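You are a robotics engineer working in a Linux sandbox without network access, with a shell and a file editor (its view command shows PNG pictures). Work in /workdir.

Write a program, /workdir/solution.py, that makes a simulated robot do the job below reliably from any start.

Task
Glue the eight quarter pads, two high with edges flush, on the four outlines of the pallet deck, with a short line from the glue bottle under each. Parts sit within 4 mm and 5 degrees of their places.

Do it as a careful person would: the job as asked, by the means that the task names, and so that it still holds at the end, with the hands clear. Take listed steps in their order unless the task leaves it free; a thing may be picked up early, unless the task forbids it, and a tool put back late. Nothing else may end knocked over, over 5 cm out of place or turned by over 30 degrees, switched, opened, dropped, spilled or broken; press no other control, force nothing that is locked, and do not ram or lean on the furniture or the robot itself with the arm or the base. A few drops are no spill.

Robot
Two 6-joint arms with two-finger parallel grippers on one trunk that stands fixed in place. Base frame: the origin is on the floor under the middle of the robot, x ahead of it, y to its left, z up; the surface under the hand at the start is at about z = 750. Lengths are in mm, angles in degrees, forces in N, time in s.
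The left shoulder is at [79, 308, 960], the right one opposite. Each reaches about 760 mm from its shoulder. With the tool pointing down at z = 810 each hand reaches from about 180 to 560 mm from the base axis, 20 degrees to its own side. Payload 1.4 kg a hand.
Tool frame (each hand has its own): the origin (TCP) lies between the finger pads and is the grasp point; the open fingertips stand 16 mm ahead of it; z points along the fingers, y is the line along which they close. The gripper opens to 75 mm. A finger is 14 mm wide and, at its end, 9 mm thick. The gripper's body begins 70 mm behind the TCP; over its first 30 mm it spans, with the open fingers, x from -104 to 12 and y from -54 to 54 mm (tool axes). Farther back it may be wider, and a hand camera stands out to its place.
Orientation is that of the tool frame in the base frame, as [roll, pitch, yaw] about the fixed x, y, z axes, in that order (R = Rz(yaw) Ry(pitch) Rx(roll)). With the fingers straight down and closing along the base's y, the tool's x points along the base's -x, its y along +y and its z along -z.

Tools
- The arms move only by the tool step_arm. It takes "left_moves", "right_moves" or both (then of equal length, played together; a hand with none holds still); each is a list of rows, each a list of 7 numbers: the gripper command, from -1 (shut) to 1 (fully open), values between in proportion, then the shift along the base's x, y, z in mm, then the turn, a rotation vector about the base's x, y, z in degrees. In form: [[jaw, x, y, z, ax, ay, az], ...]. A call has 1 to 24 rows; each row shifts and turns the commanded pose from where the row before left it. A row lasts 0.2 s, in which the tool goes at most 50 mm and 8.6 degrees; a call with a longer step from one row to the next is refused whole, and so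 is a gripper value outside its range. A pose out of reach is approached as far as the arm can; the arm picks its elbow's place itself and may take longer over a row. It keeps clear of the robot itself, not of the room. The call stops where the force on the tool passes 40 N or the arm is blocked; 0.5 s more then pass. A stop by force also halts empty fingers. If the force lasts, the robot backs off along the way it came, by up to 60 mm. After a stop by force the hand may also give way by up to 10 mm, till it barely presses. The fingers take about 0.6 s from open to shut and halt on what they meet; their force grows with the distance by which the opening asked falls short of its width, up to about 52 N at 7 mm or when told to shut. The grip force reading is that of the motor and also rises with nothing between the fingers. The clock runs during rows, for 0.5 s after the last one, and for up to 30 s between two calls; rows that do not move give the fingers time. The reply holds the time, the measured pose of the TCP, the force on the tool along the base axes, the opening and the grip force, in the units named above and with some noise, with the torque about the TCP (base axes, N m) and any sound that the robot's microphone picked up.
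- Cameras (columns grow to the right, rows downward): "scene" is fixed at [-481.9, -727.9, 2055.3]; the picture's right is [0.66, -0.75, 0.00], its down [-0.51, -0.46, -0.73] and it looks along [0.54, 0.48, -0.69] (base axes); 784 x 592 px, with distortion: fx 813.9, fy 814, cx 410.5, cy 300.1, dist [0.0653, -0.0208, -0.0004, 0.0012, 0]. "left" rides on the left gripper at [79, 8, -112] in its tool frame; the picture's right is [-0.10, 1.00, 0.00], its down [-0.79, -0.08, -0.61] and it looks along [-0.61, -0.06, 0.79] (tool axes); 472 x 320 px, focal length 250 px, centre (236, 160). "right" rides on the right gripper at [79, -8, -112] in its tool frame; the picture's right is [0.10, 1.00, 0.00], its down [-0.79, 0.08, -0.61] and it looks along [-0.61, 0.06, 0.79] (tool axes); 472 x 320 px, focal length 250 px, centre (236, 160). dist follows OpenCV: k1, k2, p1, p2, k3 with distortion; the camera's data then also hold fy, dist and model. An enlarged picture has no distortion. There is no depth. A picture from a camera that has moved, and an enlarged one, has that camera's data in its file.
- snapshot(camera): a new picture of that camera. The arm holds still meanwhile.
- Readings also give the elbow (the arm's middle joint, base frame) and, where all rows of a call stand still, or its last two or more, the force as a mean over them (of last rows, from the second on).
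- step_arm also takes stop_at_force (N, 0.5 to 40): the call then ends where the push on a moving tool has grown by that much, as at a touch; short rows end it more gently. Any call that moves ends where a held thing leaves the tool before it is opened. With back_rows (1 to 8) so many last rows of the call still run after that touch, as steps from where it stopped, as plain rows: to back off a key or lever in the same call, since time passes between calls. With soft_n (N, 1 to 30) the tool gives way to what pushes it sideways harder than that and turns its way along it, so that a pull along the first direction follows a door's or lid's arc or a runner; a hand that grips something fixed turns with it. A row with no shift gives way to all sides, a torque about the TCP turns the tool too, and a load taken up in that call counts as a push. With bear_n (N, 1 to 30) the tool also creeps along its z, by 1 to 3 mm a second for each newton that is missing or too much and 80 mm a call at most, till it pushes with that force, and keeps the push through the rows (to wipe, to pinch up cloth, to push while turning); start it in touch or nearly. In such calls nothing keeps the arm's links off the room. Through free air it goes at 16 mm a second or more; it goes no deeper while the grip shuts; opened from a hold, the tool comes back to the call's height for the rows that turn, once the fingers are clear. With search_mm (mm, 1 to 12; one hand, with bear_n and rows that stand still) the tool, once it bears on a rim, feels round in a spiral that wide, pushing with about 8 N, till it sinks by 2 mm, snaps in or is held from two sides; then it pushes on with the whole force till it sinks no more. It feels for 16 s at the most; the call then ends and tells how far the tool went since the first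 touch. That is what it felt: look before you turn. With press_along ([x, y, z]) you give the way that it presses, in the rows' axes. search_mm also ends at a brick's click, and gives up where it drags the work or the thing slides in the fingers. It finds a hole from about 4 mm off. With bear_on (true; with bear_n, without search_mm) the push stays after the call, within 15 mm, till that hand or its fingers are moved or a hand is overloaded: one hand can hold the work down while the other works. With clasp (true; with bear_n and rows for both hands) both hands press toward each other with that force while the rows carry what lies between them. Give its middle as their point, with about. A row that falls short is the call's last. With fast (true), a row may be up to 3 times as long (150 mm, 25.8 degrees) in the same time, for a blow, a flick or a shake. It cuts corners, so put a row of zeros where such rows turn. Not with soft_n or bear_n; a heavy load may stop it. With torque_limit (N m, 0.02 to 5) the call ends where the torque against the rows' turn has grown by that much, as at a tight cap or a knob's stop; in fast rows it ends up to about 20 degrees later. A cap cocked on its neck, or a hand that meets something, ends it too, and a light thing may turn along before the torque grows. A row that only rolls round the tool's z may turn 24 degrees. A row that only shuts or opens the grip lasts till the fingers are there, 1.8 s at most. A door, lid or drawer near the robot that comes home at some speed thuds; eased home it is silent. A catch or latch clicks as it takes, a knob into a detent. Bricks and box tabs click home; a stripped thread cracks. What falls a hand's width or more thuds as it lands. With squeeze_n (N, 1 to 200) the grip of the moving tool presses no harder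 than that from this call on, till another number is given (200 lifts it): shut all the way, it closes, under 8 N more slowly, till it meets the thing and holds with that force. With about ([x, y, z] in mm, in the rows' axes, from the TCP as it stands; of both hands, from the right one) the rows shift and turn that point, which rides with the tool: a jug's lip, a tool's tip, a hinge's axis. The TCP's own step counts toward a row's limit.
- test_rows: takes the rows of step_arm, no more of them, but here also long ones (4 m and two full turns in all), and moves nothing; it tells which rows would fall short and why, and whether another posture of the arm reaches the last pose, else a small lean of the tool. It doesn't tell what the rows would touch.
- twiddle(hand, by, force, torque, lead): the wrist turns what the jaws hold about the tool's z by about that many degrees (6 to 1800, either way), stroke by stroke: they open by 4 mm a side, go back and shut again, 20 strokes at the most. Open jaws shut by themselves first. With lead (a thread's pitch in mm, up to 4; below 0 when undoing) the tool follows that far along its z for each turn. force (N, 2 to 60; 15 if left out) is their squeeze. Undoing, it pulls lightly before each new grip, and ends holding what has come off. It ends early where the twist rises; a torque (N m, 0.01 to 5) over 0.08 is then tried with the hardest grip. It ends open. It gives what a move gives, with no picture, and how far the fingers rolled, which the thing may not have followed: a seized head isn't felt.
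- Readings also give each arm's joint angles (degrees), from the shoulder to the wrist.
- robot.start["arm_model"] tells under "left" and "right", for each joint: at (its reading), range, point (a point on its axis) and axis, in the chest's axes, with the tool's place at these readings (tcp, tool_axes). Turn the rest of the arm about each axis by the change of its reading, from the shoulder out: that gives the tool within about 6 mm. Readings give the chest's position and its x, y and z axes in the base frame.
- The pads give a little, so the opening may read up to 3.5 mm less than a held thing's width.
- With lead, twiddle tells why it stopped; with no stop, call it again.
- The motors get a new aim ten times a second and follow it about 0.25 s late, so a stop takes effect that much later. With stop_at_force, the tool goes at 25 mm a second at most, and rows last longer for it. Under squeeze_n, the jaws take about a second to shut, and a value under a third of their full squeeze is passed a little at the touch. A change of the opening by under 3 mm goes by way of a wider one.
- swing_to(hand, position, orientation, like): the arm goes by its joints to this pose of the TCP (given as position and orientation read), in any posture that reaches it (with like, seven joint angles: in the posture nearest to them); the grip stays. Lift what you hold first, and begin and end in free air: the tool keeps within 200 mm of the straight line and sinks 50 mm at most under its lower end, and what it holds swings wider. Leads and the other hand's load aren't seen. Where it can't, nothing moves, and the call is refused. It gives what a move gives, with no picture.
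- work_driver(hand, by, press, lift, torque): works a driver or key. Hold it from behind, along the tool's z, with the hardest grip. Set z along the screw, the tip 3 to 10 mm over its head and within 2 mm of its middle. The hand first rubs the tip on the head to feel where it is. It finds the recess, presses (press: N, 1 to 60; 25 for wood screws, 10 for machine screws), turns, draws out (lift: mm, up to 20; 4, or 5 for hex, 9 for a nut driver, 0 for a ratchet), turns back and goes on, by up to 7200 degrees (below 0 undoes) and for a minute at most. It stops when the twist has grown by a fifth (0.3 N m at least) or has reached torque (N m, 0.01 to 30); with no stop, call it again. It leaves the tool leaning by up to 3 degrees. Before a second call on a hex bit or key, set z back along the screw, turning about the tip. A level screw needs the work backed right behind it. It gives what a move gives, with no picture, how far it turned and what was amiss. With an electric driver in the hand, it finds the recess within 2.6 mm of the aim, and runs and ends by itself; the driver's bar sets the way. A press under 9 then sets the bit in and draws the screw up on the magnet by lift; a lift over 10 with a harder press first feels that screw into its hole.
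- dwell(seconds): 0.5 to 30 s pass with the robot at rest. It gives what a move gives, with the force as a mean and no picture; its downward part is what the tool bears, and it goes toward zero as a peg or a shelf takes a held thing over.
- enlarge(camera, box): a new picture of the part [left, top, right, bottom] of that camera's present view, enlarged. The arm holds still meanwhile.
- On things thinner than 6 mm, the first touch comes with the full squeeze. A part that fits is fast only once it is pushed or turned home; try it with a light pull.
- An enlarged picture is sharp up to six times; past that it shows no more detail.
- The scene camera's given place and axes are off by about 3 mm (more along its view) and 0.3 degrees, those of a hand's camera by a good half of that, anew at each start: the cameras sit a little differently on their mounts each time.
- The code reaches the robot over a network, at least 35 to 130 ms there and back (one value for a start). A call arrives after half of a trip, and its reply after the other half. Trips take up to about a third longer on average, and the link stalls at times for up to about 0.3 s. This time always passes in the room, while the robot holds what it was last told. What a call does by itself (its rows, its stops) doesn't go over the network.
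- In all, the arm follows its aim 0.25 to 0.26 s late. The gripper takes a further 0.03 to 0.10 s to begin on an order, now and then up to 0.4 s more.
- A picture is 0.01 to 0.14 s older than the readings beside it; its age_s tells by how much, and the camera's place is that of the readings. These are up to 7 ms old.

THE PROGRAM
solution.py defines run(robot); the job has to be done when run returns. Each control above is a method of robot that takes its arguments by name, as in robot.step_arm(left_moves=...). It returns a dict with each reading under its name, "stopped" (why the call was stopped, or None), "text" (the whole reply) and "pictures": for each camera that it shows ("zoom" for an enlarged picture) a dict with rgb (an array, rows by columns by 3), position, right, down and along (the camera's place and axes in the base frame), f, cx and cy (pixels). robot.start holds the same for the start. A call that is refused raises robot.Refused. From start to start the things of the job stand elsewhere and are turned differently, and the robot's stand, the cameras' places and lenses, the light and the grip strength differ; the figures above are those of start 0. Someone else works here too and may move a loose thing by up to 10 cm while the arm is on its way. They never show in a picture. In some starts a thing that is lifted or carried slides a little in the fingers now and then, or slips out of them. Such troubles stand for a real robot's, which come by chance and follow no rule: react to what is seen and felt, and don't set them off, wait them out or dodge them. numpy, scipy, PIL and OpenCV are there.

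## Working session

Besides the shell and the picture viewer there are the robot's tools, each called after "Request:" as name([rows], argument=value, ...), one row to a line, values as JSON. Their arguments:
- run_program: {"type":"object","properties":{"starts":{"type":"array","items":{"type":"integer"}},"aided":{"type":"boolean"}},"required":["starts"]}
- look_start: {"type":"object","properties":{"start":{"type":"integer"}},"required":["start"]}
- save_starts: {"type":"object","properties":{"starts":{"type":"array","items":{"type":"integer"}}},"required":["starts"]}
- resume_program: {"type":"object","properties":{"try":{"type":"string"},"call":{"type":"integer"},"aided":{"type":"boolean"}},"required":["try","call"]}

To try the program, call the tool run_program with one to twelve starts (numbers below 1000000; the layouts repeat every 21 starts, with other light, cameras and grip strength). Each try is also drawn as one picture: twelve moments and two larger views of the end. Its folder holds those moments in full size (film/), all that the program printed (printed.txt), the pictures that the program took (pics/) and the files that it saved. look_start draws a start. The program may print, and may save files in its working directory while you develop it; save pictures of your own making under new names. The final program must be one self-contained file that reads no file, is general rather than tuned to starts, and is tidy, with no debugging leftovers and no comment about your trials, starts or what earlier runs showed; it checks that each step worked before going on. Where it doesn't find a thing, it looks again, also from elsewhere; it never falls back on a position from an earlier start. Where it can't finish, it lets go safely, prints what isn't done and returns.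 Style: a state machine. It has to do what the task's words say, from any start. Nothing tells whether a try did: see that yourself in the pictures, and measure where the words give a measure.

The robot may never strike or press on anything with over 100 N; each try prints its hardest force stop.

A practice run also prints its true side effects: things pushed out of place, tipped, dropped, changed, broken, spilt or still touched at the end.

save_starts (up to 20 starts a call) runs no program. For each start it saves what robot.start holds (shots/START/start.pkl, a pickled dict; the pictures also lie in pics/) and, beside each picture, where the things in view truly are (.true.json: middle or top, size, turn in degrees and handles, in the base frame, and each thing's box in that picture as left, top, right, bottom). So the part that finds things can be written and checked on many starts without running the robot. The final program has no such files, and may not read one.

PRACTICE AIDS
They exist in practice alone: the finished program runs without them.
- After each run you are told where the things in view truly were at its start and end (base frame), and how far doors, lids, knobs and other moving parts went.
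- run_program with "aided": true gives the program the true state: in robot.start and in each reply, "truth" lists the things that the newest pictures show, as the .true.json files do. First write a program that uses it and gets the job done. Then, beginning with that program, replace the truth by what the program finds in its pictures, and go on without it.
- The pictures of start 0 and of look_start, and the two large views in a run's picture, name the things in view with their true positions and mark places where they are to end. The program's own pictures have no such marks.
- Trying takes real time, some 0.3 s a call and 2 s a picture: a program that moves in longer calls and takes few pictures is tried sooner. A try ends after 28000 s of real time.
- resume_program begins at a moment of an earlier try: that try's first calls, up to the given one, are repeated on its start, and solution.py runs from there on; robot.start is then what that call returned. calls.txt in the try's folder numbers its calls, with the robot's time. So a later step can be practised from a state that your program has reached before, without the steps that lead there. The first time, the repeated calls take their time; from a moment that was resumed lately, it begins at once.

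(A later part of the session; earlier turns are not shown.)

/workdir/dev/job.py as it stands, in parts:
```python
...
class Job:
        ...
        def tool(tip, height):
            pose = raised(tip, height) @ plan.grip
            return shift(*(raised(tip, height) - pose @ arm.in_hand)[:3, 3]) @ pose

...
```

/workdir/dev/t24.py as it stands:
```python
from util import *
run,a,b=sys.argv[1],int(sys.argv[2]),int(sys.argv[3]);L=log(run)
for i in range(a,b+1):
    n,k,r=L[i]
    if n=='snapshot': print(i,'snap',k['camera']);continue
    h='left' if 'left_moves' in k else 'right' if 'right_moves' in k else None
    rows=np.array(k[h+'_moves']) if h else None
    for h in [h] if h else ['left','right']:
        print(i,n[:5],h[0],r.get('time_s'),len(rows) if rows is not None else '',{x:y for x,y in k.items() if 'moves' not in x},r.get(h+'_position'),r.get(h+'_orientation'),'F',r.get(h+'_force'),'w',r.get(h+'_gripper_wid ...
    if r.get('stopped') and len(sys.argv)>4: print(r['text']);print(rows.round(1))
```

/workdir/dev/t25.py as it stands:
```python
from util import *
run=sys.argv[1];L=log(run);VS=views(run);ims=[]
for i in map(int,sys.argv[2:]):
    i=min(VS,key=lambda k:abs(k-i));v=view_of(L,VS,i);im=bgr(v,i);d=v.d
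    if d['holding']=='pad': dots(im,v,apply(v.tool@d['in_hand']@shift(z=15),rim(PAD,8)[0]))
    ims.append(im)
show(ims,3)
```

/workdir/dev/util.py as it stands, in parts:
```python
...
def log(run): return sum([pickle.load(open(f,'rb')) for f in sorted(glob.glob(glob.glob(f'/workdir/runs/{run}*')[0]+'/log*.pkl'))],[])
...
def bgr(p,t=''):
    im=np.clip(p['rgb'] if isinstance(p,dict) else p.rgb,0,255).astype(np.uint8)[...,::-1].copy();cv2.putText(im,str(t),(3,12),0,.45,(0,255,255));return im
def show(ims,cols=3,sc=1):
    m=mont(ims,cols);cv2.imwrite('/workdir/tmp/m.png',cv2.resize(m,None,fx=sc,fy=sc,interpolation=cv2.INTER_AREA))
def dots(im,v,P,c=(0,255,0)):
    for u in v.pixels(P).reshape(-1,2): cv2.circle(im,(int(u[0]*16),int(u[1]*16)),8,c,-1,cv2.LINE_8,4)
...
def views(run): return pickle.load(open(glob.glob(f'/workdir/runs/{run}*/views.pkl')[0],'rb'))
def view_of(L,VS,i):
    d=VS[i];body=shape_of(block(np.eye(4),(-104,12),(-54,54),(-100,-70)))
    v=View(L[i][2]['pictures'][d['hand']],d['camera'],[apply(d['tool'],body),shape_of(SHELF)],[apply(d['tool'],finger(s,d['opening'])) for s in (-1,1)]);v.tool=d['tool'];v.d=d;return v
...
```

View /workdir/tmp/m.png

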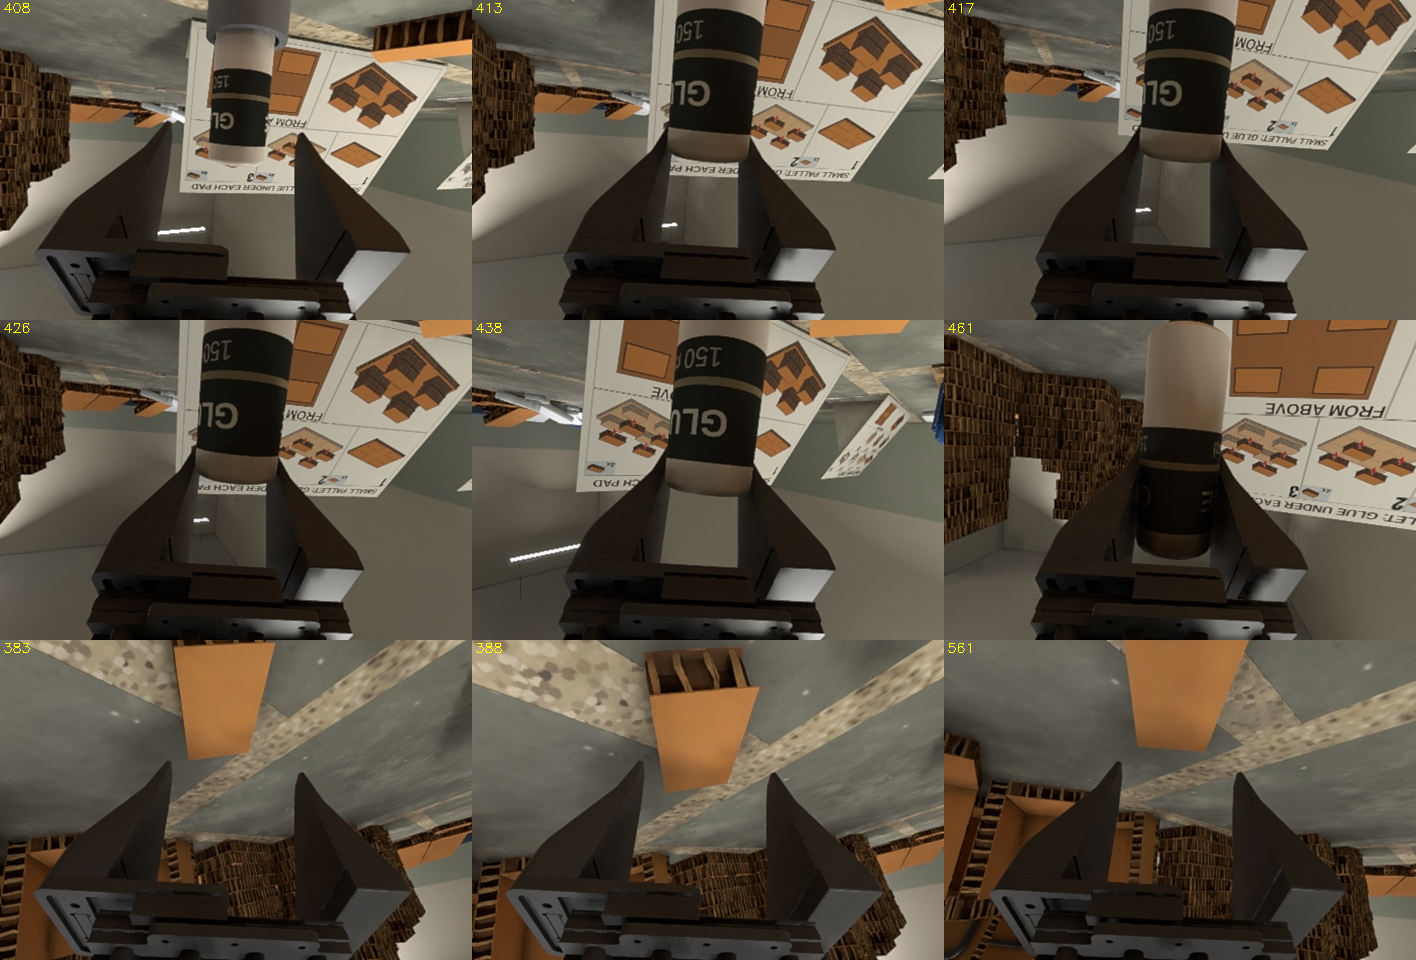

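```bash
cd /workdir; cat runs/028_start54/trace.txt | cut -c1-150 | grep -v "sight\|glue " | head -150
```

```text
   0.0 #0 == find_deck left
   5.6 #3 == calibrate left
  84.4 #32 deck [470.8   65.52 773.    -0.    -0.   -90.59] 14
  84.4 #32 == survey right
 123.8 #51 pads [(760, -154, 3), (557, 297, 3), (672, 90, 4), (442, 401, 2), (390, -194, 3), (402, -316, 3), (578, -240, 4), (677, 341, 3)] bottle [65
 123.8 #51 == take_bottle right
 136.7 #58   hand [ 1.5  -0.9  -1.1   0.17  0.25  0.28] 40.8 (38, 39)
 136.7 #58 == draw_lines right
 139.4 #60   hand [ 1.61 -0.78 -1.12  0.24  0.58  0.16] 40.8 (37, 39)
 155.4 #66   hand [ 1.32 -0.91 -0.98  0.25 -0.19  0.15] 40.8 (37, 39)
 172.3 #74   hand [ 1.53 -0.62 -1.17  0.15  0.2   0.32] 40.8 (37, 39)
 187.9 #81   hand [ 1.35 -0.73 -1.    0.15 -0.18  0.32] 40.8 (36, 39)
 201.0 #86 == return_bottle right
 204.4 #88   hand [ 1.74 -0.82 -1.2   0.19  0.7   0.23] 40.8 (37, 39)
 214.5 #95   hand [ 1.71 -0.85 -1.2   0.22  0.6   0.2 ] 40.8 (39, 39)
 225.0 #104 == pick left [442. 401.] t-10 b-0 r0 y-0 -> 0 10
 243.1 #112 == gauge_pad left
 243.1 #113   hand [-0.29 -0.39 -3.97 -0.34  0.31 -0.07] 52.3 (68, 92)
 243.1 #113 == lay left
 338.0 #201 !! trouble the left arm was stopped: stopped in row 1 (left hand): the force on the tool passed its limit at 40 N (the readings are from a
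 338.0 #201 == recover left
 342.7 #204 == pick right [ 578. -240.] t35 b-0 r0 y-0 -> 1 31
 360.6 #214 !! trouble the fingers don't get down beside the pad
 360.6 #214 == recover right
 365.3 #217 == pick right [ 390. -194.] t-20 b-0 r0 y-0 -> 1 27
 371.0 #219 == pick left [557. 297.] t10 b12 r0 y-0 -> 2 11
 402.7 #233 !! trouble the fingers shut to 30 mm, not on the pad
 402.7 #233 == recover left
 407.7 #236 == take_bottle right
 428.2 #246   hand [ 6.22 -1.07 -2.05  0.01  0.85 -0.21] 41.0 (40, 40)
 428.2 #246 == draw_lines right
 430.7 #248   hand [ 6.15 -1.05 -1.95  0.06  0.75 -0.29] 41.0 (37, 40)
 445.5 #254   hand [ 6.38 -0.87 -2.19 -0.11  1.41  0.02] 40.9 (38, 40)
 462.3 #262   hand [ 6.08 -0.88 -2.   -0.03  0.59 -0.12] 40.9 (38, 40)
 474.3 #266 == return_bottle right
 477.7 #268   hand [ 6.4  -0.96 -2.19 -0.1   2.03 -0.01] 40.9 (37, 40)
 491.7 #277   hand [ 6.71 -0.88 -2.99 -0.21  6.74  0.2 ] 40.9 (40, 41)
 499.9 #283   hand [ 6.69 -0.98 -3.46 -0.28 10.62  0.32] 40.9 (37, 40)
 508.0 #289   hand [ 7.09 -0.92 -3.8  -0.29 11.3   0.33] 40.9 (37, 41)
 519.4 #298 == pick right [ 334. -190.] t-20 b-0 r0 y-0 -> 1 26
 532.6 #305 == gauge_pad right
 532.6 #306   hand [ 0.5  -0.85 -0.98 -0.49 -0.37 -0.34] 52.1 (60, 72)
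 532.6 #306 == lay right
 572.6 #337 laid 1 [-0.8   0.62 15.    0.    0.   -0.14]
 572.6 #337 == check_pad right
 584.2 #342 == pick left [557. 297.] t28 b-0 r0 y-0 -> 2 45
 588.8 #345 == pick right [ 402. -316.] t-0 b12 r0 y-0 -> 3 6
 611.9 #359 == gauge_pad right
 611.9 #360   hand [ 4.64 -0.95  0.91  0.28  0.83 -0.01] 52.1 (92, 92)
 611.9 #360 == lay right
 645.0 #383 laid 3 [-0.5  -0.05 15.    0.    0.   -0.05]
 645.0 #383 == check_pad right
 645.0 #384 == survey right
 686.8 #401 pads [(759, -158, 5), (672, 90, 7), (580, -241, 8), (672, 340, 7)] bottle [651.26 -27.74]
 686.8 #401 == survey right
 730.8 #416 pads [(759, -158, 6), (672, 90, 8), (580, -239, 11), (672, 340, 8)] bottle [651.26 -27.74]
 730.8 #416 == survey right
 775.4 #433 pads [(759, -158, 7), (672, 90, 10), (579, -237, 15), (672, 340, 11)] bottle [651.26 -27.74]
 775.4 #433 == pull right [ 759. -158.] 0.0 [-94.  34.   0.] 90.0 -65
 799.9 #441   close [ 1.96 -0.28 -0.4  -0.04  0.06 -0.59] 44 45
 823.3 #451 pulled [ 675. -126.  767.   -0.   -0.   32.] False
 823.3 #451 == pull left [672. 340.] 0.0 [-94. -34.   0.] 90.0 -24
 852.3 #461   close [-0.01  0.43  0.07  0.05 -0.    0.71] 34 34
 875.2 #471 pulled [592. 311. 766.   0.  -0. -74.] False
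 875.2 #471 == pick left [672.  90.] t47 b12 r15 y-0 -> [424. 341.] 94
 910.4 #485 == set_down left
 924.1 #493 == take_bottle right
 942.7 #503   hand [ 8.51 -0.98 -3.38  0.36  0.82  0.08] 40.6 (39, 40)
 942.7 #503 == draw_lines right
 945.9 #505   hand [ 8.87 -0.84 -3.52  0.11  1.85  0.52] 40.6 (40, 40)
 961.7 #512 == return_bottle right
 965.7 #515   hand [ 8.68 -0.98 -3.46  0.26  0.82  0.26] 40.6 (40, 40)
 980.6 #524   hand [ 9.12 -0.86 -4.14  0.19  6.75  0.37] 40.7 (39, 40)
 990.2 #530   hand [ 9.39 -0.94 -4.99  0.11 14.37  0.5 ] 40.7 (38, 41)
 998.7 #536   hand [ 8.99 -0.93 -5.11  0.15 17.32  0.37] 40.6 (38, 41)
1006.5 #542   hand [ 9.36 -0.9  -6.58  0.09 23.93  0.49] 40.6 (38, 40)
1015.0 #548   hand [ 9.52 -0.9  -6.79  0.09 24.22  0.49] 40.6 (38, 40)
1015.0 #548 !! trouble the bottle doesn't go down into its holder
1015.0 #548 == recover right
1018.0 #550 == return_bottle right
1019.5 #552   hand [ 9.65 -0.88 -6.92  0.1  24.33  0.46] 40.6 (39, 40)
1033.3 #561   hand [ 9.51 -0.9  -6.8   0.1  24.18  0.46] 40.6 (39, 40)
1041.4 #567   hand [ 9.23 -0.94 -7.43  0.07 28.91  0.5 ] 40.6 (35, 38)
1049.7 #573   hand [ 9.28 -0.88 -7.6   0.08 29.76  0.45] 40.6 (34, 37)
1057.7 #579   hand [ 9.3  -0.93 -8.46 -0.02 34.43  0.73] 40.6 (31, 33)
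1066.0 #585   hand [ 9.25 -0.88 -8.41  0.01 34.45  0.6 ] 40.6 (31, 33)
1066.0 #585 !! trouble the bottle doesn't go down into its holder
1066.0 #585 == recover right
1069.0 #587 == return_bottle right
1070.8 #589   hand [ 9.24 -0.9  -8.4   0.01 34.52  0.6 ] 40.6 (31, 33)
1084.4 #598   hand [ 9.19 -0.84 -8.96 -0.   37.76  0.6 ] 40.6 (33, 33)
1092.1 #604   hand [ 9.03 -0.91 -9.57 -0.02 42.    0.59] 40.6 (31, 32)
1101.3 #610   hand [ 8.92 -0.76 -9.95  0.02 43.66  0.28] 40.6 (29, 33)
1109.5 #616   hand [  8.37  -0.77 -10.56   0.03  48.06   0.09] 40.6 (28, 32)
1118.2 #622   hand [  8.4   -0.8  -10.65   0.03  48.23   0.12] 40.6 (28, 32)
1118.2 #622 !! trouble the bottle doesn't go down into its holder
1118.2 #622 == recover right
1121.3 #624 == return_bottle right
1123.1 #626   hand [  8.42  -0.75 -10.69   0.04  48.31   0.07] 40.6 (28, 32)
1136.7 #635   hand [  7.89  -0.72 -10.98   0.06  51.7   -0.21] 40.6 (23, 30)
1146.0 #641   hand [ 12.55  -0.72 -17.     0.04  57.94  -0.01] 40.6 (20, 27)
1156.5 #647   hand None 40.6 (9, 36)
1166.6 #653   hand None 40.6 (10, 31)
1170.8 #655 !! trouble the right arm was stopped: stopped in row 6 (right hand): the force on the tool passed its limit at 40 N (the readings are from
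1170.8 #655 == recover right
1173.5 #657 == return_bottle right
1175.8 #659   hand [  6.64  -0.88 -12.13   0.04  61.6   -0.14] 40.6 (15, 25)
1190.7 #667 !! trouble the right arm was stopped: stopped in row 7 (right hand): the force on the tool passed its limit at 40 N (the readings are from
1190.7 #667 == recover right
1193.5 #669 == return_bottle right
1194.7 #670 !! trouble the right arm was stopped: stopped in row 4 (right hand): the force on the tool passed its limit at 40 N (the readings are from
1194.7 #670 == recover right
1197.3 #672 == return_bottle right
1199.4 #674   hand [  7.11  -0.84 -12.48   0.04  60.93  -0.12] 40.6 (20, 30)
1213.4 #682 !! trouble the right arm was stopped: stopped in row 9 (right hand): the force on the tool passed its limit at 48 N (the readings are from
1213.4 #682 == recover right
1215.3 #684 !! trouble a pose is out of the right arm's reach
1215.3 #684 == recover right
1218.0 #686 == return_bottle right
1220.0 #688   hand [-1.15 -1.23 -4.78  0.11 63.04  0.79] 40.6 (20, 26)
1222.7 #690   short 8.0 1.0 row 1: joint 4 at its end (1 is at the shoulder)
1236.5 #697 !! trouble the right arm was stopped: stopped in row 9 (right hand): the force on the tool passed its limit at 42 N (the readings are from
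1236.5 #697 == recover right
1238.3 #699 !! trouble a pose is out of the right arm's reach
1238.3 #699 == recover right
1241.0 #701 == return_bottle right
1242.8 #702   short 9.0 0.0 row 6: joint 4 at its end (1 is at the shoulder)
1243.8 #704   hand [-6.96 -1.09  0.63  0.12 62.47  1.02] 40.6 (14, 25)
1260.5 #712 !! trouble the right arm was stopped: stopped in row 7 (right hand): the force on the tool passed its limit at 40 N (the readings are from
1260.5 #712 == recover right
1263.2 #714 == return_bottle right
1265.0 #716   hand [-12.09  -0.65   5.47   0.14  61.33   1.36] 40.6 (26, 54)
1281.0 #724 !! trouble the right arm was stopped: stopped in row 7 (right hand): the force on the tool passed its limit at 48 N (the readings are from
1281.0 #724 == recover right
1282.8 #726 !! trouble a pose is out of the right arm's reach
1282.8 #726 == recover right
1285.5 #728 == return_bottle right
1287.5 #730   hand [-16.39  -0.23   9.46   0.15  60.65   1.7 ] 40.6 (13, 29)
1293.0 #733   short 4.0 0.0 row 5: joint 4 at its end (1 is at the shoulder)
1301.3 #737 !! trouble the right arm was stopped: stopped in row 9 (right hand): the force on the tool passed its limit at 41 N (the readings are from
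1301.3 #737 == recover right
1303.2 #739 !! trouble a pose is out of the right arm's reach
1303.2 #739 == recover right
1305.9 #741 == return_bottle right
1307.5 #742   short 9.0 0.0 row 5: joint 4 at its end (1 is at the shoulder)
1310.0 #745   hand None 40.6 (17, 39)
1317.6 #749   short 10.0 0.0 row 6: joint 4 at its end (1 is at the shoulder)
1320.5 #751   short 8.0 0.0 row 5: joint 4 at its end (1 is at the shoulder)
1327.8 #755 !! trouble the right arm was stopped: stopped in row 3 (right hand): the force on the tool passed its limit at 43 N (the readings are from
1327.8 #755 == recover right
```

View /workdir/runs/028_start54/film.png

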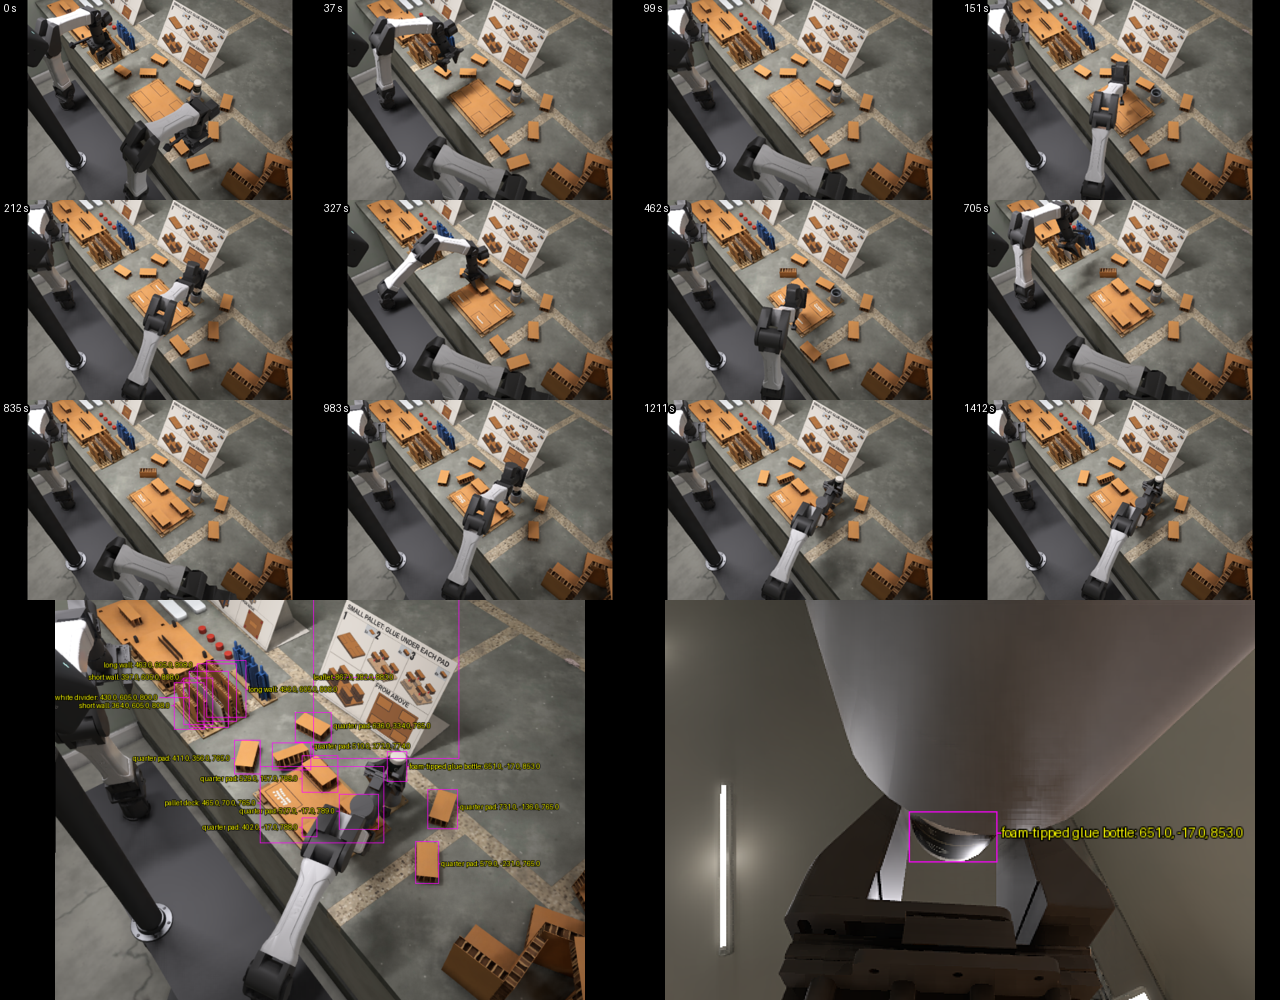

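```bash
cd /workdir/dev; awk -F'#' '{split($2,a," "); if (a[1]>=104 && a[1]<=236) print}' ../runs/028_start54/trace.txt | cut -c1-130; python t24.py 028_start54 112 203 | cut -c1-150 | awk 'NR%2==0 || NR>80'; python t25.py 028_start54 113 116 118 130 150 190 206 221 228
```

```text
 225.0 #104   sight [ 0.3  0.2  0.6 -0.   0.2 -0. ] 248 249 err 
 225.0 #104   glue 59 467
 225.0 #104 == pick left [442. 401.] t-10 b-0 r0 y-0 -> 0 10
 243.1 #112 == gauge_pad left
 243.1 #113   hand [-0.29 -0.39 -3.97 -0.34  0.31 -0.07] 52.3 (68, 92)
 243.1 #113 == lay left
 250.6 #116   sight [-0.1  0.7 -0.1  0.   0.  -0. ] 125 126 err [-1.24 -1.19 48.08 -0.64 -0.15 -0.1 ]
 252.8 #118   sight [-0.2  1.4 -0.1  0.   0.  -0. ] 67 68 err [-0.02 -1.68  8.76 -0.82 -0.16  0.03]
 262.9 #129   sight [-0.2  1.1 -0.1  0.   0.  -0. ] 65 66 err [-0.32 -2.04  5.47 -0.31 -0.24  0.05]
 275.8 #142   sight [ 0.6  1.2 -0.1  0.   0.   0. ] 61 67 err [-1.18 -1.88  4.07  0.51  0.6  -0.3 ]
 279.9 #147   sight [ 0.3  1.  -0.1 -0.   0.   0. ] 61 67 err [-0.72 -1.75  4.17  0.41  0.6  -0.16]
 290.9 #158   sight [ 0.2  0.5 -0.1 -0.   0.  -0. ] 59 68 err [-1.08 -1.72  2.98  1.46  0.95 -0.23]
 299.0 #167   sight [-0.1 -1.  -0.  -0.   0.  -0. ] 58 68 err [-0.91 -1.73  2.92  1.55  0.86 -0.11]
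 308.2 #177   sight [-0.6 -2.1  0.  -0.   0.  -0.1] 50 70 err [-1.   -2.06  2.69  1.94  0.59 -0.13]
 316.3 #186   sight [-1.2 -3.1  0.1 -0.   0.  -0.1] 46 70 err [-0.85 -2.06  2.54  2.07 -0.2  -0.25]
 326.9 #197   sight [-2.6 -5.5  0.2 -0.1  0.  -0.2] 33 72 err [ 0.26 -1.44  0.97  2.75 -1.03  0.07]
 338.0 #201 !! trouble the left arm was stopped: stopped in row 1 (left hand): the force on the tool passed its limit at 40 N (the
 338.0 #201 == recover left
 342.7 #204 == pick right [ 578. -240.] t35 b-0 r0 y-0 -> 1 31
 360.6 #214 !! trouble the fingers don't get down beside the pad
 360.6 #214 == recover right
 365.3 #217 == pick right [ 390. -194.] t-20 b-0 r0 y-0 -> 1 27
 371.0 #219 == pick left [557. 297.] t10 b12 r0 y-0 -> 2 11
 402.7 #233 !! trouble the fingers shut to 30 mm, not on the pad
 402.7 #233 == recover left
 407.7 #236 == take_bottle right
113 snap left
115 step_ l 250.6 4 {} [529.8, 154.7, 835.5] [178.2, -8.7, -88.0] F [0.8, 0.0, 0.5] w 52.2 26.0  
117 step_ l 252.8 7 {} [531.5, 158.0, 796.1] [178.4, -8.7, -87.7] F [-1.0, -0.7, 0.5] w 52.2 26.3  
119 step_ l 253.9 2 {} [534.2, 157.3, 796.4] [179.2, -8.9, -87.8] F [2.1, -1.0, 0.1] w 52.2 26.4  
121 step_ l 255.9 2 {} [532.1, 157.4, 795.3] [178.7, -8.8, -87.7] F [0.5, 0.1, 1.8] w 52.2 25.4  
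123 step_ l 257.9 2 {} [530.9, 157.2, 793.5] [178.3, -8.7, -87.7] F [1.3, -0.1, 3.0] w 52.2 25.8  
125 step_ l 259.9 2 {} [530.9, 156.8, 793.0] [178.2, -8.6, -87.7] F [-5.8, 0.7, 3.6] w 52.2 25.9  
127 step_ l 261.9 2 {} [531.2, 157.6, 793.0] [178.2, -8.6, -87.7] F [-3.9, 0.2, 5.3] w 52.2 25.4  
129 snap left
131 step_ l 265.0 2 {} [531.8, 157.9, 792.9] [178.0, -8.7, -87.7] F [-2.5, 0.0, 7.2] w 52.2 25.7  
133 step_ l 267.0 2 {} [531.6, 157.7, 792.7] [178.0, -8.6, -87.8] F [-4.5, 0.2, 6.7] w 52.2 25.6  
135 step_ l 269.0 2 {} [531.6, 157.8, 792.8] [177.7, -8.5, -87.7] F [-0.9, -0.1, 7.7] w 52.2 25.6  
137 step_ l 270.9 2 {} [531.5, 157.7, 792.6] [177.6, -8.6, -87.7] F [-2.6, 1.2, 8.9] w 52.2 25.4  
139 step_ l 273.4 3 {} [531.3, 157.5, 792.3] [177.5, -8.7, -87.7] F [-4.6, 1.5, 12.4] w 52.2 25.8  
141 step_ l 275.8 3 {} [531.1, 156.3, 791.5] [176.9, -9.3, -87.7] F [-6.9, 2.1, 14.9] w 52.2 25.9  
143 step_ l 277.0 2 {} [531.1, 156.4, 791.7] [177.0, -9.3, -87.7] F [-4.7, 1.2, 14.1] w 52.2 26.2  
145 step_ l 279.0 2 {} [530.8, 156.6, 791.5] [176.9, -9.2, -87.6] F [-5.1, 0.8, 13.8] w 52.2 25.4  
147 snap left
149 step_ l 282.1 2 {} [530.6, 156.8, 791.6] [176.9, -9.2, -87.6] F [-0.5, 0.4, 14.3] w 52.2 26.4  
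151 step_ l 284.1 2 {} [530.6, 157.3, 791.6] [176.9, -9.2, -87.6] F [-0.6, 0.2, 13.7] w 52.2 26.0  
153 step_ l 286.1 2 {} [530.5, 157.6, 791.6] [176.8, -9.2, -87.6] F [-0.8, 0.3, 13.8] w 52.2 25.4  
155 step_ l 288.5 3 {} [530.5, 157.4, 791.1] [176.5, -9.3, -87.6] F [-6.2, 1.6, 17.7] w 52.2 25.9  
157 step_ l 290.9 3 {} [530.2, 156.8, 790.6] [175.9, -9.6, -87.5] F [-7.2, 1.6, 21.1] w 52.3 26.0  
159 step_ l 292.1 2 {} [530.0, 156.9, 790.9] [176.0, -9.6, -87.5] F [0.8, 1.4, 19.2] w 52.3 26.5  
161 step_ l 294.0 2 {} [529.4, 157.0, 790.7] [176.0, -9.6, -87.5] F [-2.2, 0.9, 18.6] w 52.3 26.5  
163 step_ l 296.0 2 {} [529.2, 157.3, 790.9] [175.9, -9.5, -87.4] F [-0.5, 0.0, 17.7] w 52.3 26.3  
165 step_ l 298.0 2 {} [528.9, 157.2, 790.6] [175.9, -9.5, -87.5] F [0.1, 0.1, 18.3] w 52.3 26.4  
167 snap left
169 step_ l 301.1 2 {} [528.6, 157.4, 790.8] [175.4, -9.4, -87.4] F [-3.8, 1.0, 17.4] w 52.3 26.2  
171 step_ l 303.1 2 {} [528.1, 157.4, 790.7] [175.5, -9.3, -87.4] F [2.0, -0.2, 18.2] w 52.3 26.3  
173 step_ l 305.1 2 {} [528.2, 157.5, 790.7] [175.7, -9.3, -87.4] F [0.7, 0.1, 17.8] w 52.3 26.4  
175 step_ l 307.1 2 {} [528.1, 157.7, 790.8] [175.6, -9.2, -87.5] F [-2.5, 0.7, 16.3] w 52.3 26.8  
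177 snap left
179 step_ l 310.4 2 {} [527.7, 158.3, 790.4] [175.5, -9.1, -87.4] F [-2.6, 0.1, 16.8] w 52.3 26.8  
181 step_ l 312.3 2 {} [527.5, 158.3, 790.7] [175.5, -8.9, -87.5] F [1.5, -0.3, 14.8] w 52.3 26.4  
183 step_ l 314.3 2 {} [525.9, 158.1, 789.8] [175.2, -8.8, -87.5] F [2.0, -0.1, 16.1] w 52.3 26.1  
185 step_ l 316.3 2 {} [527.0, 158.4, 790.6] [175.3, -8.4, -87.5] F [-1.1, 0.8, 15.6] w 52.5 26.6  
187 step_ l 317.4 2 {} [525.0, 159.6, 789.9] [175.1, -8.0, -87.6] F [4.7, -0.9, 14.6] w 52.5 27.4  
189 step_ l 319.4 2 {} [525.7, 160.0, 790.4] [175.1, -7.9, -87.4] F [3.7, -0.5, 14.3] w 52.5 27.3  
191 step_ l 321.5 2 {} [525.9, 159.9, 790.5] [175.1, -7.8, -87.4] F [0.8, -1.1, 15.5] w 52.5 27.0  
192 step_ l 322.5 2 {} [525.7, 160.6, 790.6] [175.0, -7.8, -87.3] F [2.0, -1.3, 15.3] w 52.5 27.2  
193 step_ l 323.5 2 {} [525.7, 159.7, 790.7] [175.0, -7.8, -87.4] F [1.5, -0.6, 14.0] w 52.5 27.1  
194 step_ l 324.5 2 {} [525.8, 160.5, 790.9] [175.0, -7.8, -87.3] F [2.1, -0.6, 13.1] w 52.5 26.2  
195 step_ l 325.7 3 {} [524.0, 160.3, 789.4] [174.7, -7.6, -87.4] F [2.1, -0.1, 16.8] w 52.5 27.1  
196 step_ l 326.9 3 {} [523.9, 160.7, 789.2] [174.6, -7.6, -87.3] F [4.6, -0.7, 18.1] w 52.5 27.0  
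197 snap left
198 dwell l 329.6  {'seconds': 2.0} [523.9, 160.7, 789.2] [174.6, -7.6, -87.3] F [3.6, -0.9, 18.3] w 52.5 27.0  
198 dwell r 329.6  {'seconds': 2.0} [188.7, -512.2, 1016.3] [-178.5, 20.8, 123.3] F [1.2, -1.1, 0.3] w 74.6 0.0  
199 step_ l 330.6 2 {} [523.3, 160.4, 788.7] [174.5, -7.5, -87.4] F [1.6, 0.0, 18.5] w 52.5 27.3  
200 dwell l 337.2  {'seconds': 6.0} [523.3, 160.5, 788.7] [174.5, -7.4, -87.4] F [1.3, 0.0, 19.0] w 52.5 27.0  
200 dwell r 337.2  {'seconds': 6.0} [188.6, -512.1, 1016.3] [-178.5, 20.8, 123.3] F [0.5, -0.7, 0.4] w 74.6 0.0  
201 step_ l 338.0 2 {'squeeze_n': 25.0} [529.4, 158.5, 788.2] [175.6, -8.6, -87.4] F [5.4, -0.4, 1.4] w 63.9 0.5 stopped in row 1 (left hand): the for
202 dwell l 339.1  {'seconds': 0.5} [529.4, 159.2, 788.0] [175.6, -8.5, -87.3] F [1.7, -0.5, 0.9] w 63.6 0.4  
202 dwell r 339.1  {'seconds': 0.5} [188.8, -512.1, 1016.2] [-178.5, 20.8, 123.4] F [0.8, -0.3, 0.0] w 74.6 0.0  
203 step_ l 340.1 2 {'squeeze_n': 25.0} [529.0, 159.3, 788.3] [175.5, -8.4, -87.3] F [3.3, -0.1, 1.1] w 67.7 0.0  
```

View /workdir/tmp/m.png

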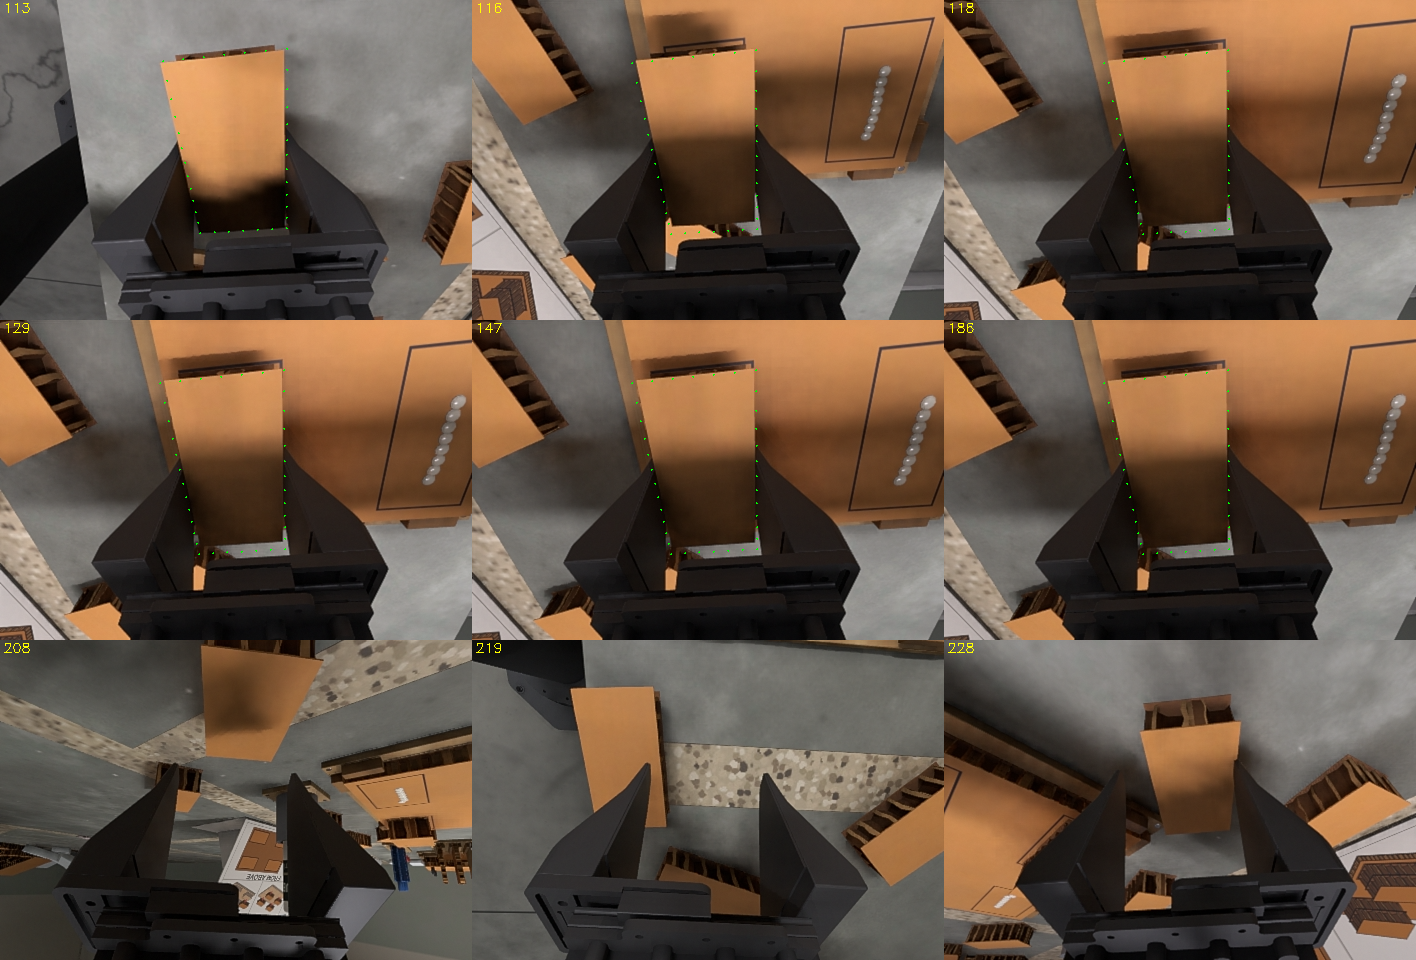

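```bash
cd /workdir/dev; cat > t26.py <<'E'
from util import *
run=sys.argv[1];L=log(run);VS=views(run);ims=[]
for i in map(int,sys.argv[2:]):
    i=min(VS,key=lambda k:abs(k-i));v=view_of(L,VS,i);im=bgr(v,i);d=v.d
    if d['holding']=='bottle':
        p=v.tool@d['in_hand'];print(i,'tip',p[:3,3].round(1),'axis',p[:3,2].round(2),'home',d['bottle'][:3,3].round(1),'tool',v.tool[:3,3].round(1))
    if d['bottle'] is not None:
        a=np.radians(np.arange(0,360,12));dots(im,v,d['bottle'][:3,3]*[1,1,0]+np.c_[27*np.cos(a),27*np.sin(a),0*a+821],(0,0,255))
    ims.append(im)
show(ims,3)
E
python t26.py 028_start54 88 95 240 268 277 289 496 515 524 ; python t24.py 028_start54 266 290 | cut -c1-150;  python t24.py 028_start54 219 233 | cut -c1-150
```

```text
88 tip [652.8 -24.9 849.3] axis [-0.01  0.    1.  ] home [650.6 -29.1 768. ] tool [653.5 -23.5 950. ]
95 tip [648.8 -28.1 768.7] axis [0.01 0.   1.  ] home [650.6 -29.1 768. ] tool [650.9 -26.6 869.6]
268 tip [653.1 -23.3 848.5] axis [-0.01  0.    1.  ] home [651.3 -27.7 768. ] tool [656.7 -20.7 952.8]
277 tip [663.9 -22.5 798. ] axis [-0.05 -0.02  1.  ] home [651.3 -27.7 768. ] tool [663.3 -21.9 902.8]
289 tip [652.  -32.  769.2] axis [0.01 0.01 1.  ] home [651.3 -27.7 768. ] tool [657.5 -28.4 874.3]
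515 tip [659.3 -26.2 851.6] axis [-0.02 -0.01  1.  ] home [651.9 -31.  768. ] tool [664.  -23.7 957.9]
524 tip [665.6 -24.2 790.7] axis [-0.05 -0.02  1.  ] home [651.9 -31.  768. ] tool [667.2 -22.7 896.9]
266 step_ r 474.3 7 {} [423.2, -38.6, 901.7] [-176.2, 61.4, -134.9] F [-0.2, 0.7, -4.0] w 40.9 52.8  
267 step_ r 477.7 14 {} [653.8, -11.0, 956.4] [-176.1, 61.9, -154.9] F [1.4, 1.4, -0.1] w 40.9 52.8  
268 snap right
269 step_ r 479.7 6 {} [654.7, -12.1, 951.7] [-175.8, 62.8, -154.5] F [6.6, 3.8, -1.9] w 40.9 52.9  
270 step_ r 481.3 5 {} [656.4, -12.7, 952.8] [-175.9, 63.4, -154.7] F [6.1, 3.7, -1.1] w 40.9 52.3  
271 step_ r 482.4 3 {} [657.4, -13.1, 954.3] [-175.9, 63.9, -154.8] F [6.1, 3.9, -2.2] w 40.9 52.9  
272 step_ r 484.4 7 {} [656.9, -13.5, 924.9] [-175.9, 64.3, -154.8] F [-5.0, -2.6, -1.1] w 40.9 52.9  
273 step_ r 486.1 5 {} [656.2, -13.8, 923.6] [-176.2, 63.8, -154.7] F [0.6, 0.7, -1.9] w 40.9 52.4  
274 step_ r 487.3 3 {} [655.7, -10.4, 924.8] [-176.0, 64.2, -154.9] F [1.1, -0.2, -1.7] w 40.9 53.0  
275 step_ r 488.9 5 {} [657.7, -12.1, 926.9] [-176.0, 64.7, -154.6] F [-0.1, 1.2, -1.7] w 40.9 52.7  
276 step_ r 491.7 11 {} [658.6, -9.1, 906.6] [-175.7, 66.0, -154.5] F [-3.1, -2.1, 5.9] w 40.9 52.3  
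277 snap right
278 step_ r 493.6 6 {} [655.9, -4.0, 920.9] [-174.0, 68.3, -152.8] F [6.1, 3.2, -1.9] w 40.9 51.7  
279 step_ r 494.8 3 {} [657.9, -6.6, 922.1] [-175.0, 68.9, -153.9] F [4.3, 3.2, -2.2] w 40.9 52.4  
280 step_ r 495.9 3 {} [656.2, -4.0, 922.0] [-173.8, 68.8, -152.7] F [3.7, 2.4, -2.3] w 40.9 52.8  
281 step_ r 497.1 3 {} [656.7, -6.2, 921.6] [-174.8, 68.7, -153.7] F [4.8, 3.0, -2.4] w 40.9 53.0  
282 step_ r 499.9 10 {} [660.5, -7.2, 908.6] [-175.3, 70.8, -154.8] F [-4.4, -3.6, 6.2] w 40.9 52.6  
283 snap right
284 step_ r 502.0 7 {} [656.5, -19.0, 920.6] [-173.3, 72.5, -152.5] F [5.3, 3.7, -1.7] w 40.9 52.7  
285 step_ r 503.2 3 {} [655.7, -19.8, 919.0] [-173.6, 72.0, -152.6] F [3.8, 2.8, -2.7] w 40.9 52.3  
286 step_ r 504.4 3 {} [654.8, -17.0, 920.0] [-172.4, 72.1, -151.4] F [4.2, 2.4, -2.7] w 40.9 52.5  
287 step_ r 505.6 3 {} [654.3, -16.0, 920.1] [-172.5, 72.2, -151.3] F [3.9, 1.9, -2.9] w 40.9 52.5  
288 step_ r 508.0 9 {} [653.7, -18.3, 878.4] [-172.0, 71.1, -150.7] F [-0.9, 0.4, 1.3] w 40.9 52.5  
289 snap right
290 step_ r 509.3 2 {'squeeze_n': 25.0} [655.7, -18.7, 881.3] [-172.0, 71.9, -150.7] F [0.6, 0.1, 0.9] w 74.5 0.1  
219 snap right
220 step_ r 375.7 17 {} [192.5, -514.4, 1018.2] [-178.4, 21.4, 123.7] F [2.1, -1.6, 1.8] w 67.6 0.0  
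221 step_ l 379.7 17 {} [530.1, 299.6, 820.5] [-179.5, 11.2, 142.0] F [-5.3, 0.9, -0.6] w 67.7 0.0  
222 step_ l 381.5 6 {} [526.3, 306.1, 815.3] [-179.2, 9.9, 141.8] F [-5.5, -1.0, -0.1] w 67.7 0.2  
223 snap left
224 step_ l 383.4 5 {} [524.8, 308.9, 794.7] [-179.7, 8.9, 142.1] F [-6.1, -0.7, 0.8] w 67.7 0.0  
225 step_ l 385.8 9 {} [524.5, 309.7, 794.5] [-179.8, 9.1, 141.8] F [-5.3, -0.9, 1.1] w 67.7 0.1  
226 step_ l 388.4 10 {} [524.0, 306.0, 794.7] [-179.2, 8.8, 142.1] F [-3.2, 1.3, 1.7] w 67.7 0.1  
227 step_ l 390.8 9 {} [523.9, 306.1, 794.6] [-179.4, 8.8, 141.5] F [-5.0, 0.1, 0.8] w 67.7 0.2  
228 snap left
229 step_ l 392.8 7 {} [526.7, 314.8, 766.3] [179.5, 9.0, 142.3] F [-5.6, 0.3, 3.3] w 67.6 0.0  
230 step_ l 395.3 9 {} [526.3, 305.8, 766.1] [-179.8, 9.4, 141.7] F [-4.6, 1.1, 1.7] w 67.7 0.0  
231 step_ l 397.7 9 {} [526.0, 305.1, 765.7] [-179.2, 9.6, 141.9] F [-5.1, 0.1, 2.4] w 67.7 0.2  
232 step_ l 400.1 9 {} [525.9, 306.3, 765.6] [-179.5, 9.8, 141.9] F [-5.0, -1.1, 2.6] w 67.7 0.1  
233 step_ l 402.7 2 {'squeeze_n': 30.0} [524.6, 306.2, 765.3] [-178.9, 9.2, 142.0] F [-3.7, -0.5, 2.9] w 29.6 25.7  
```

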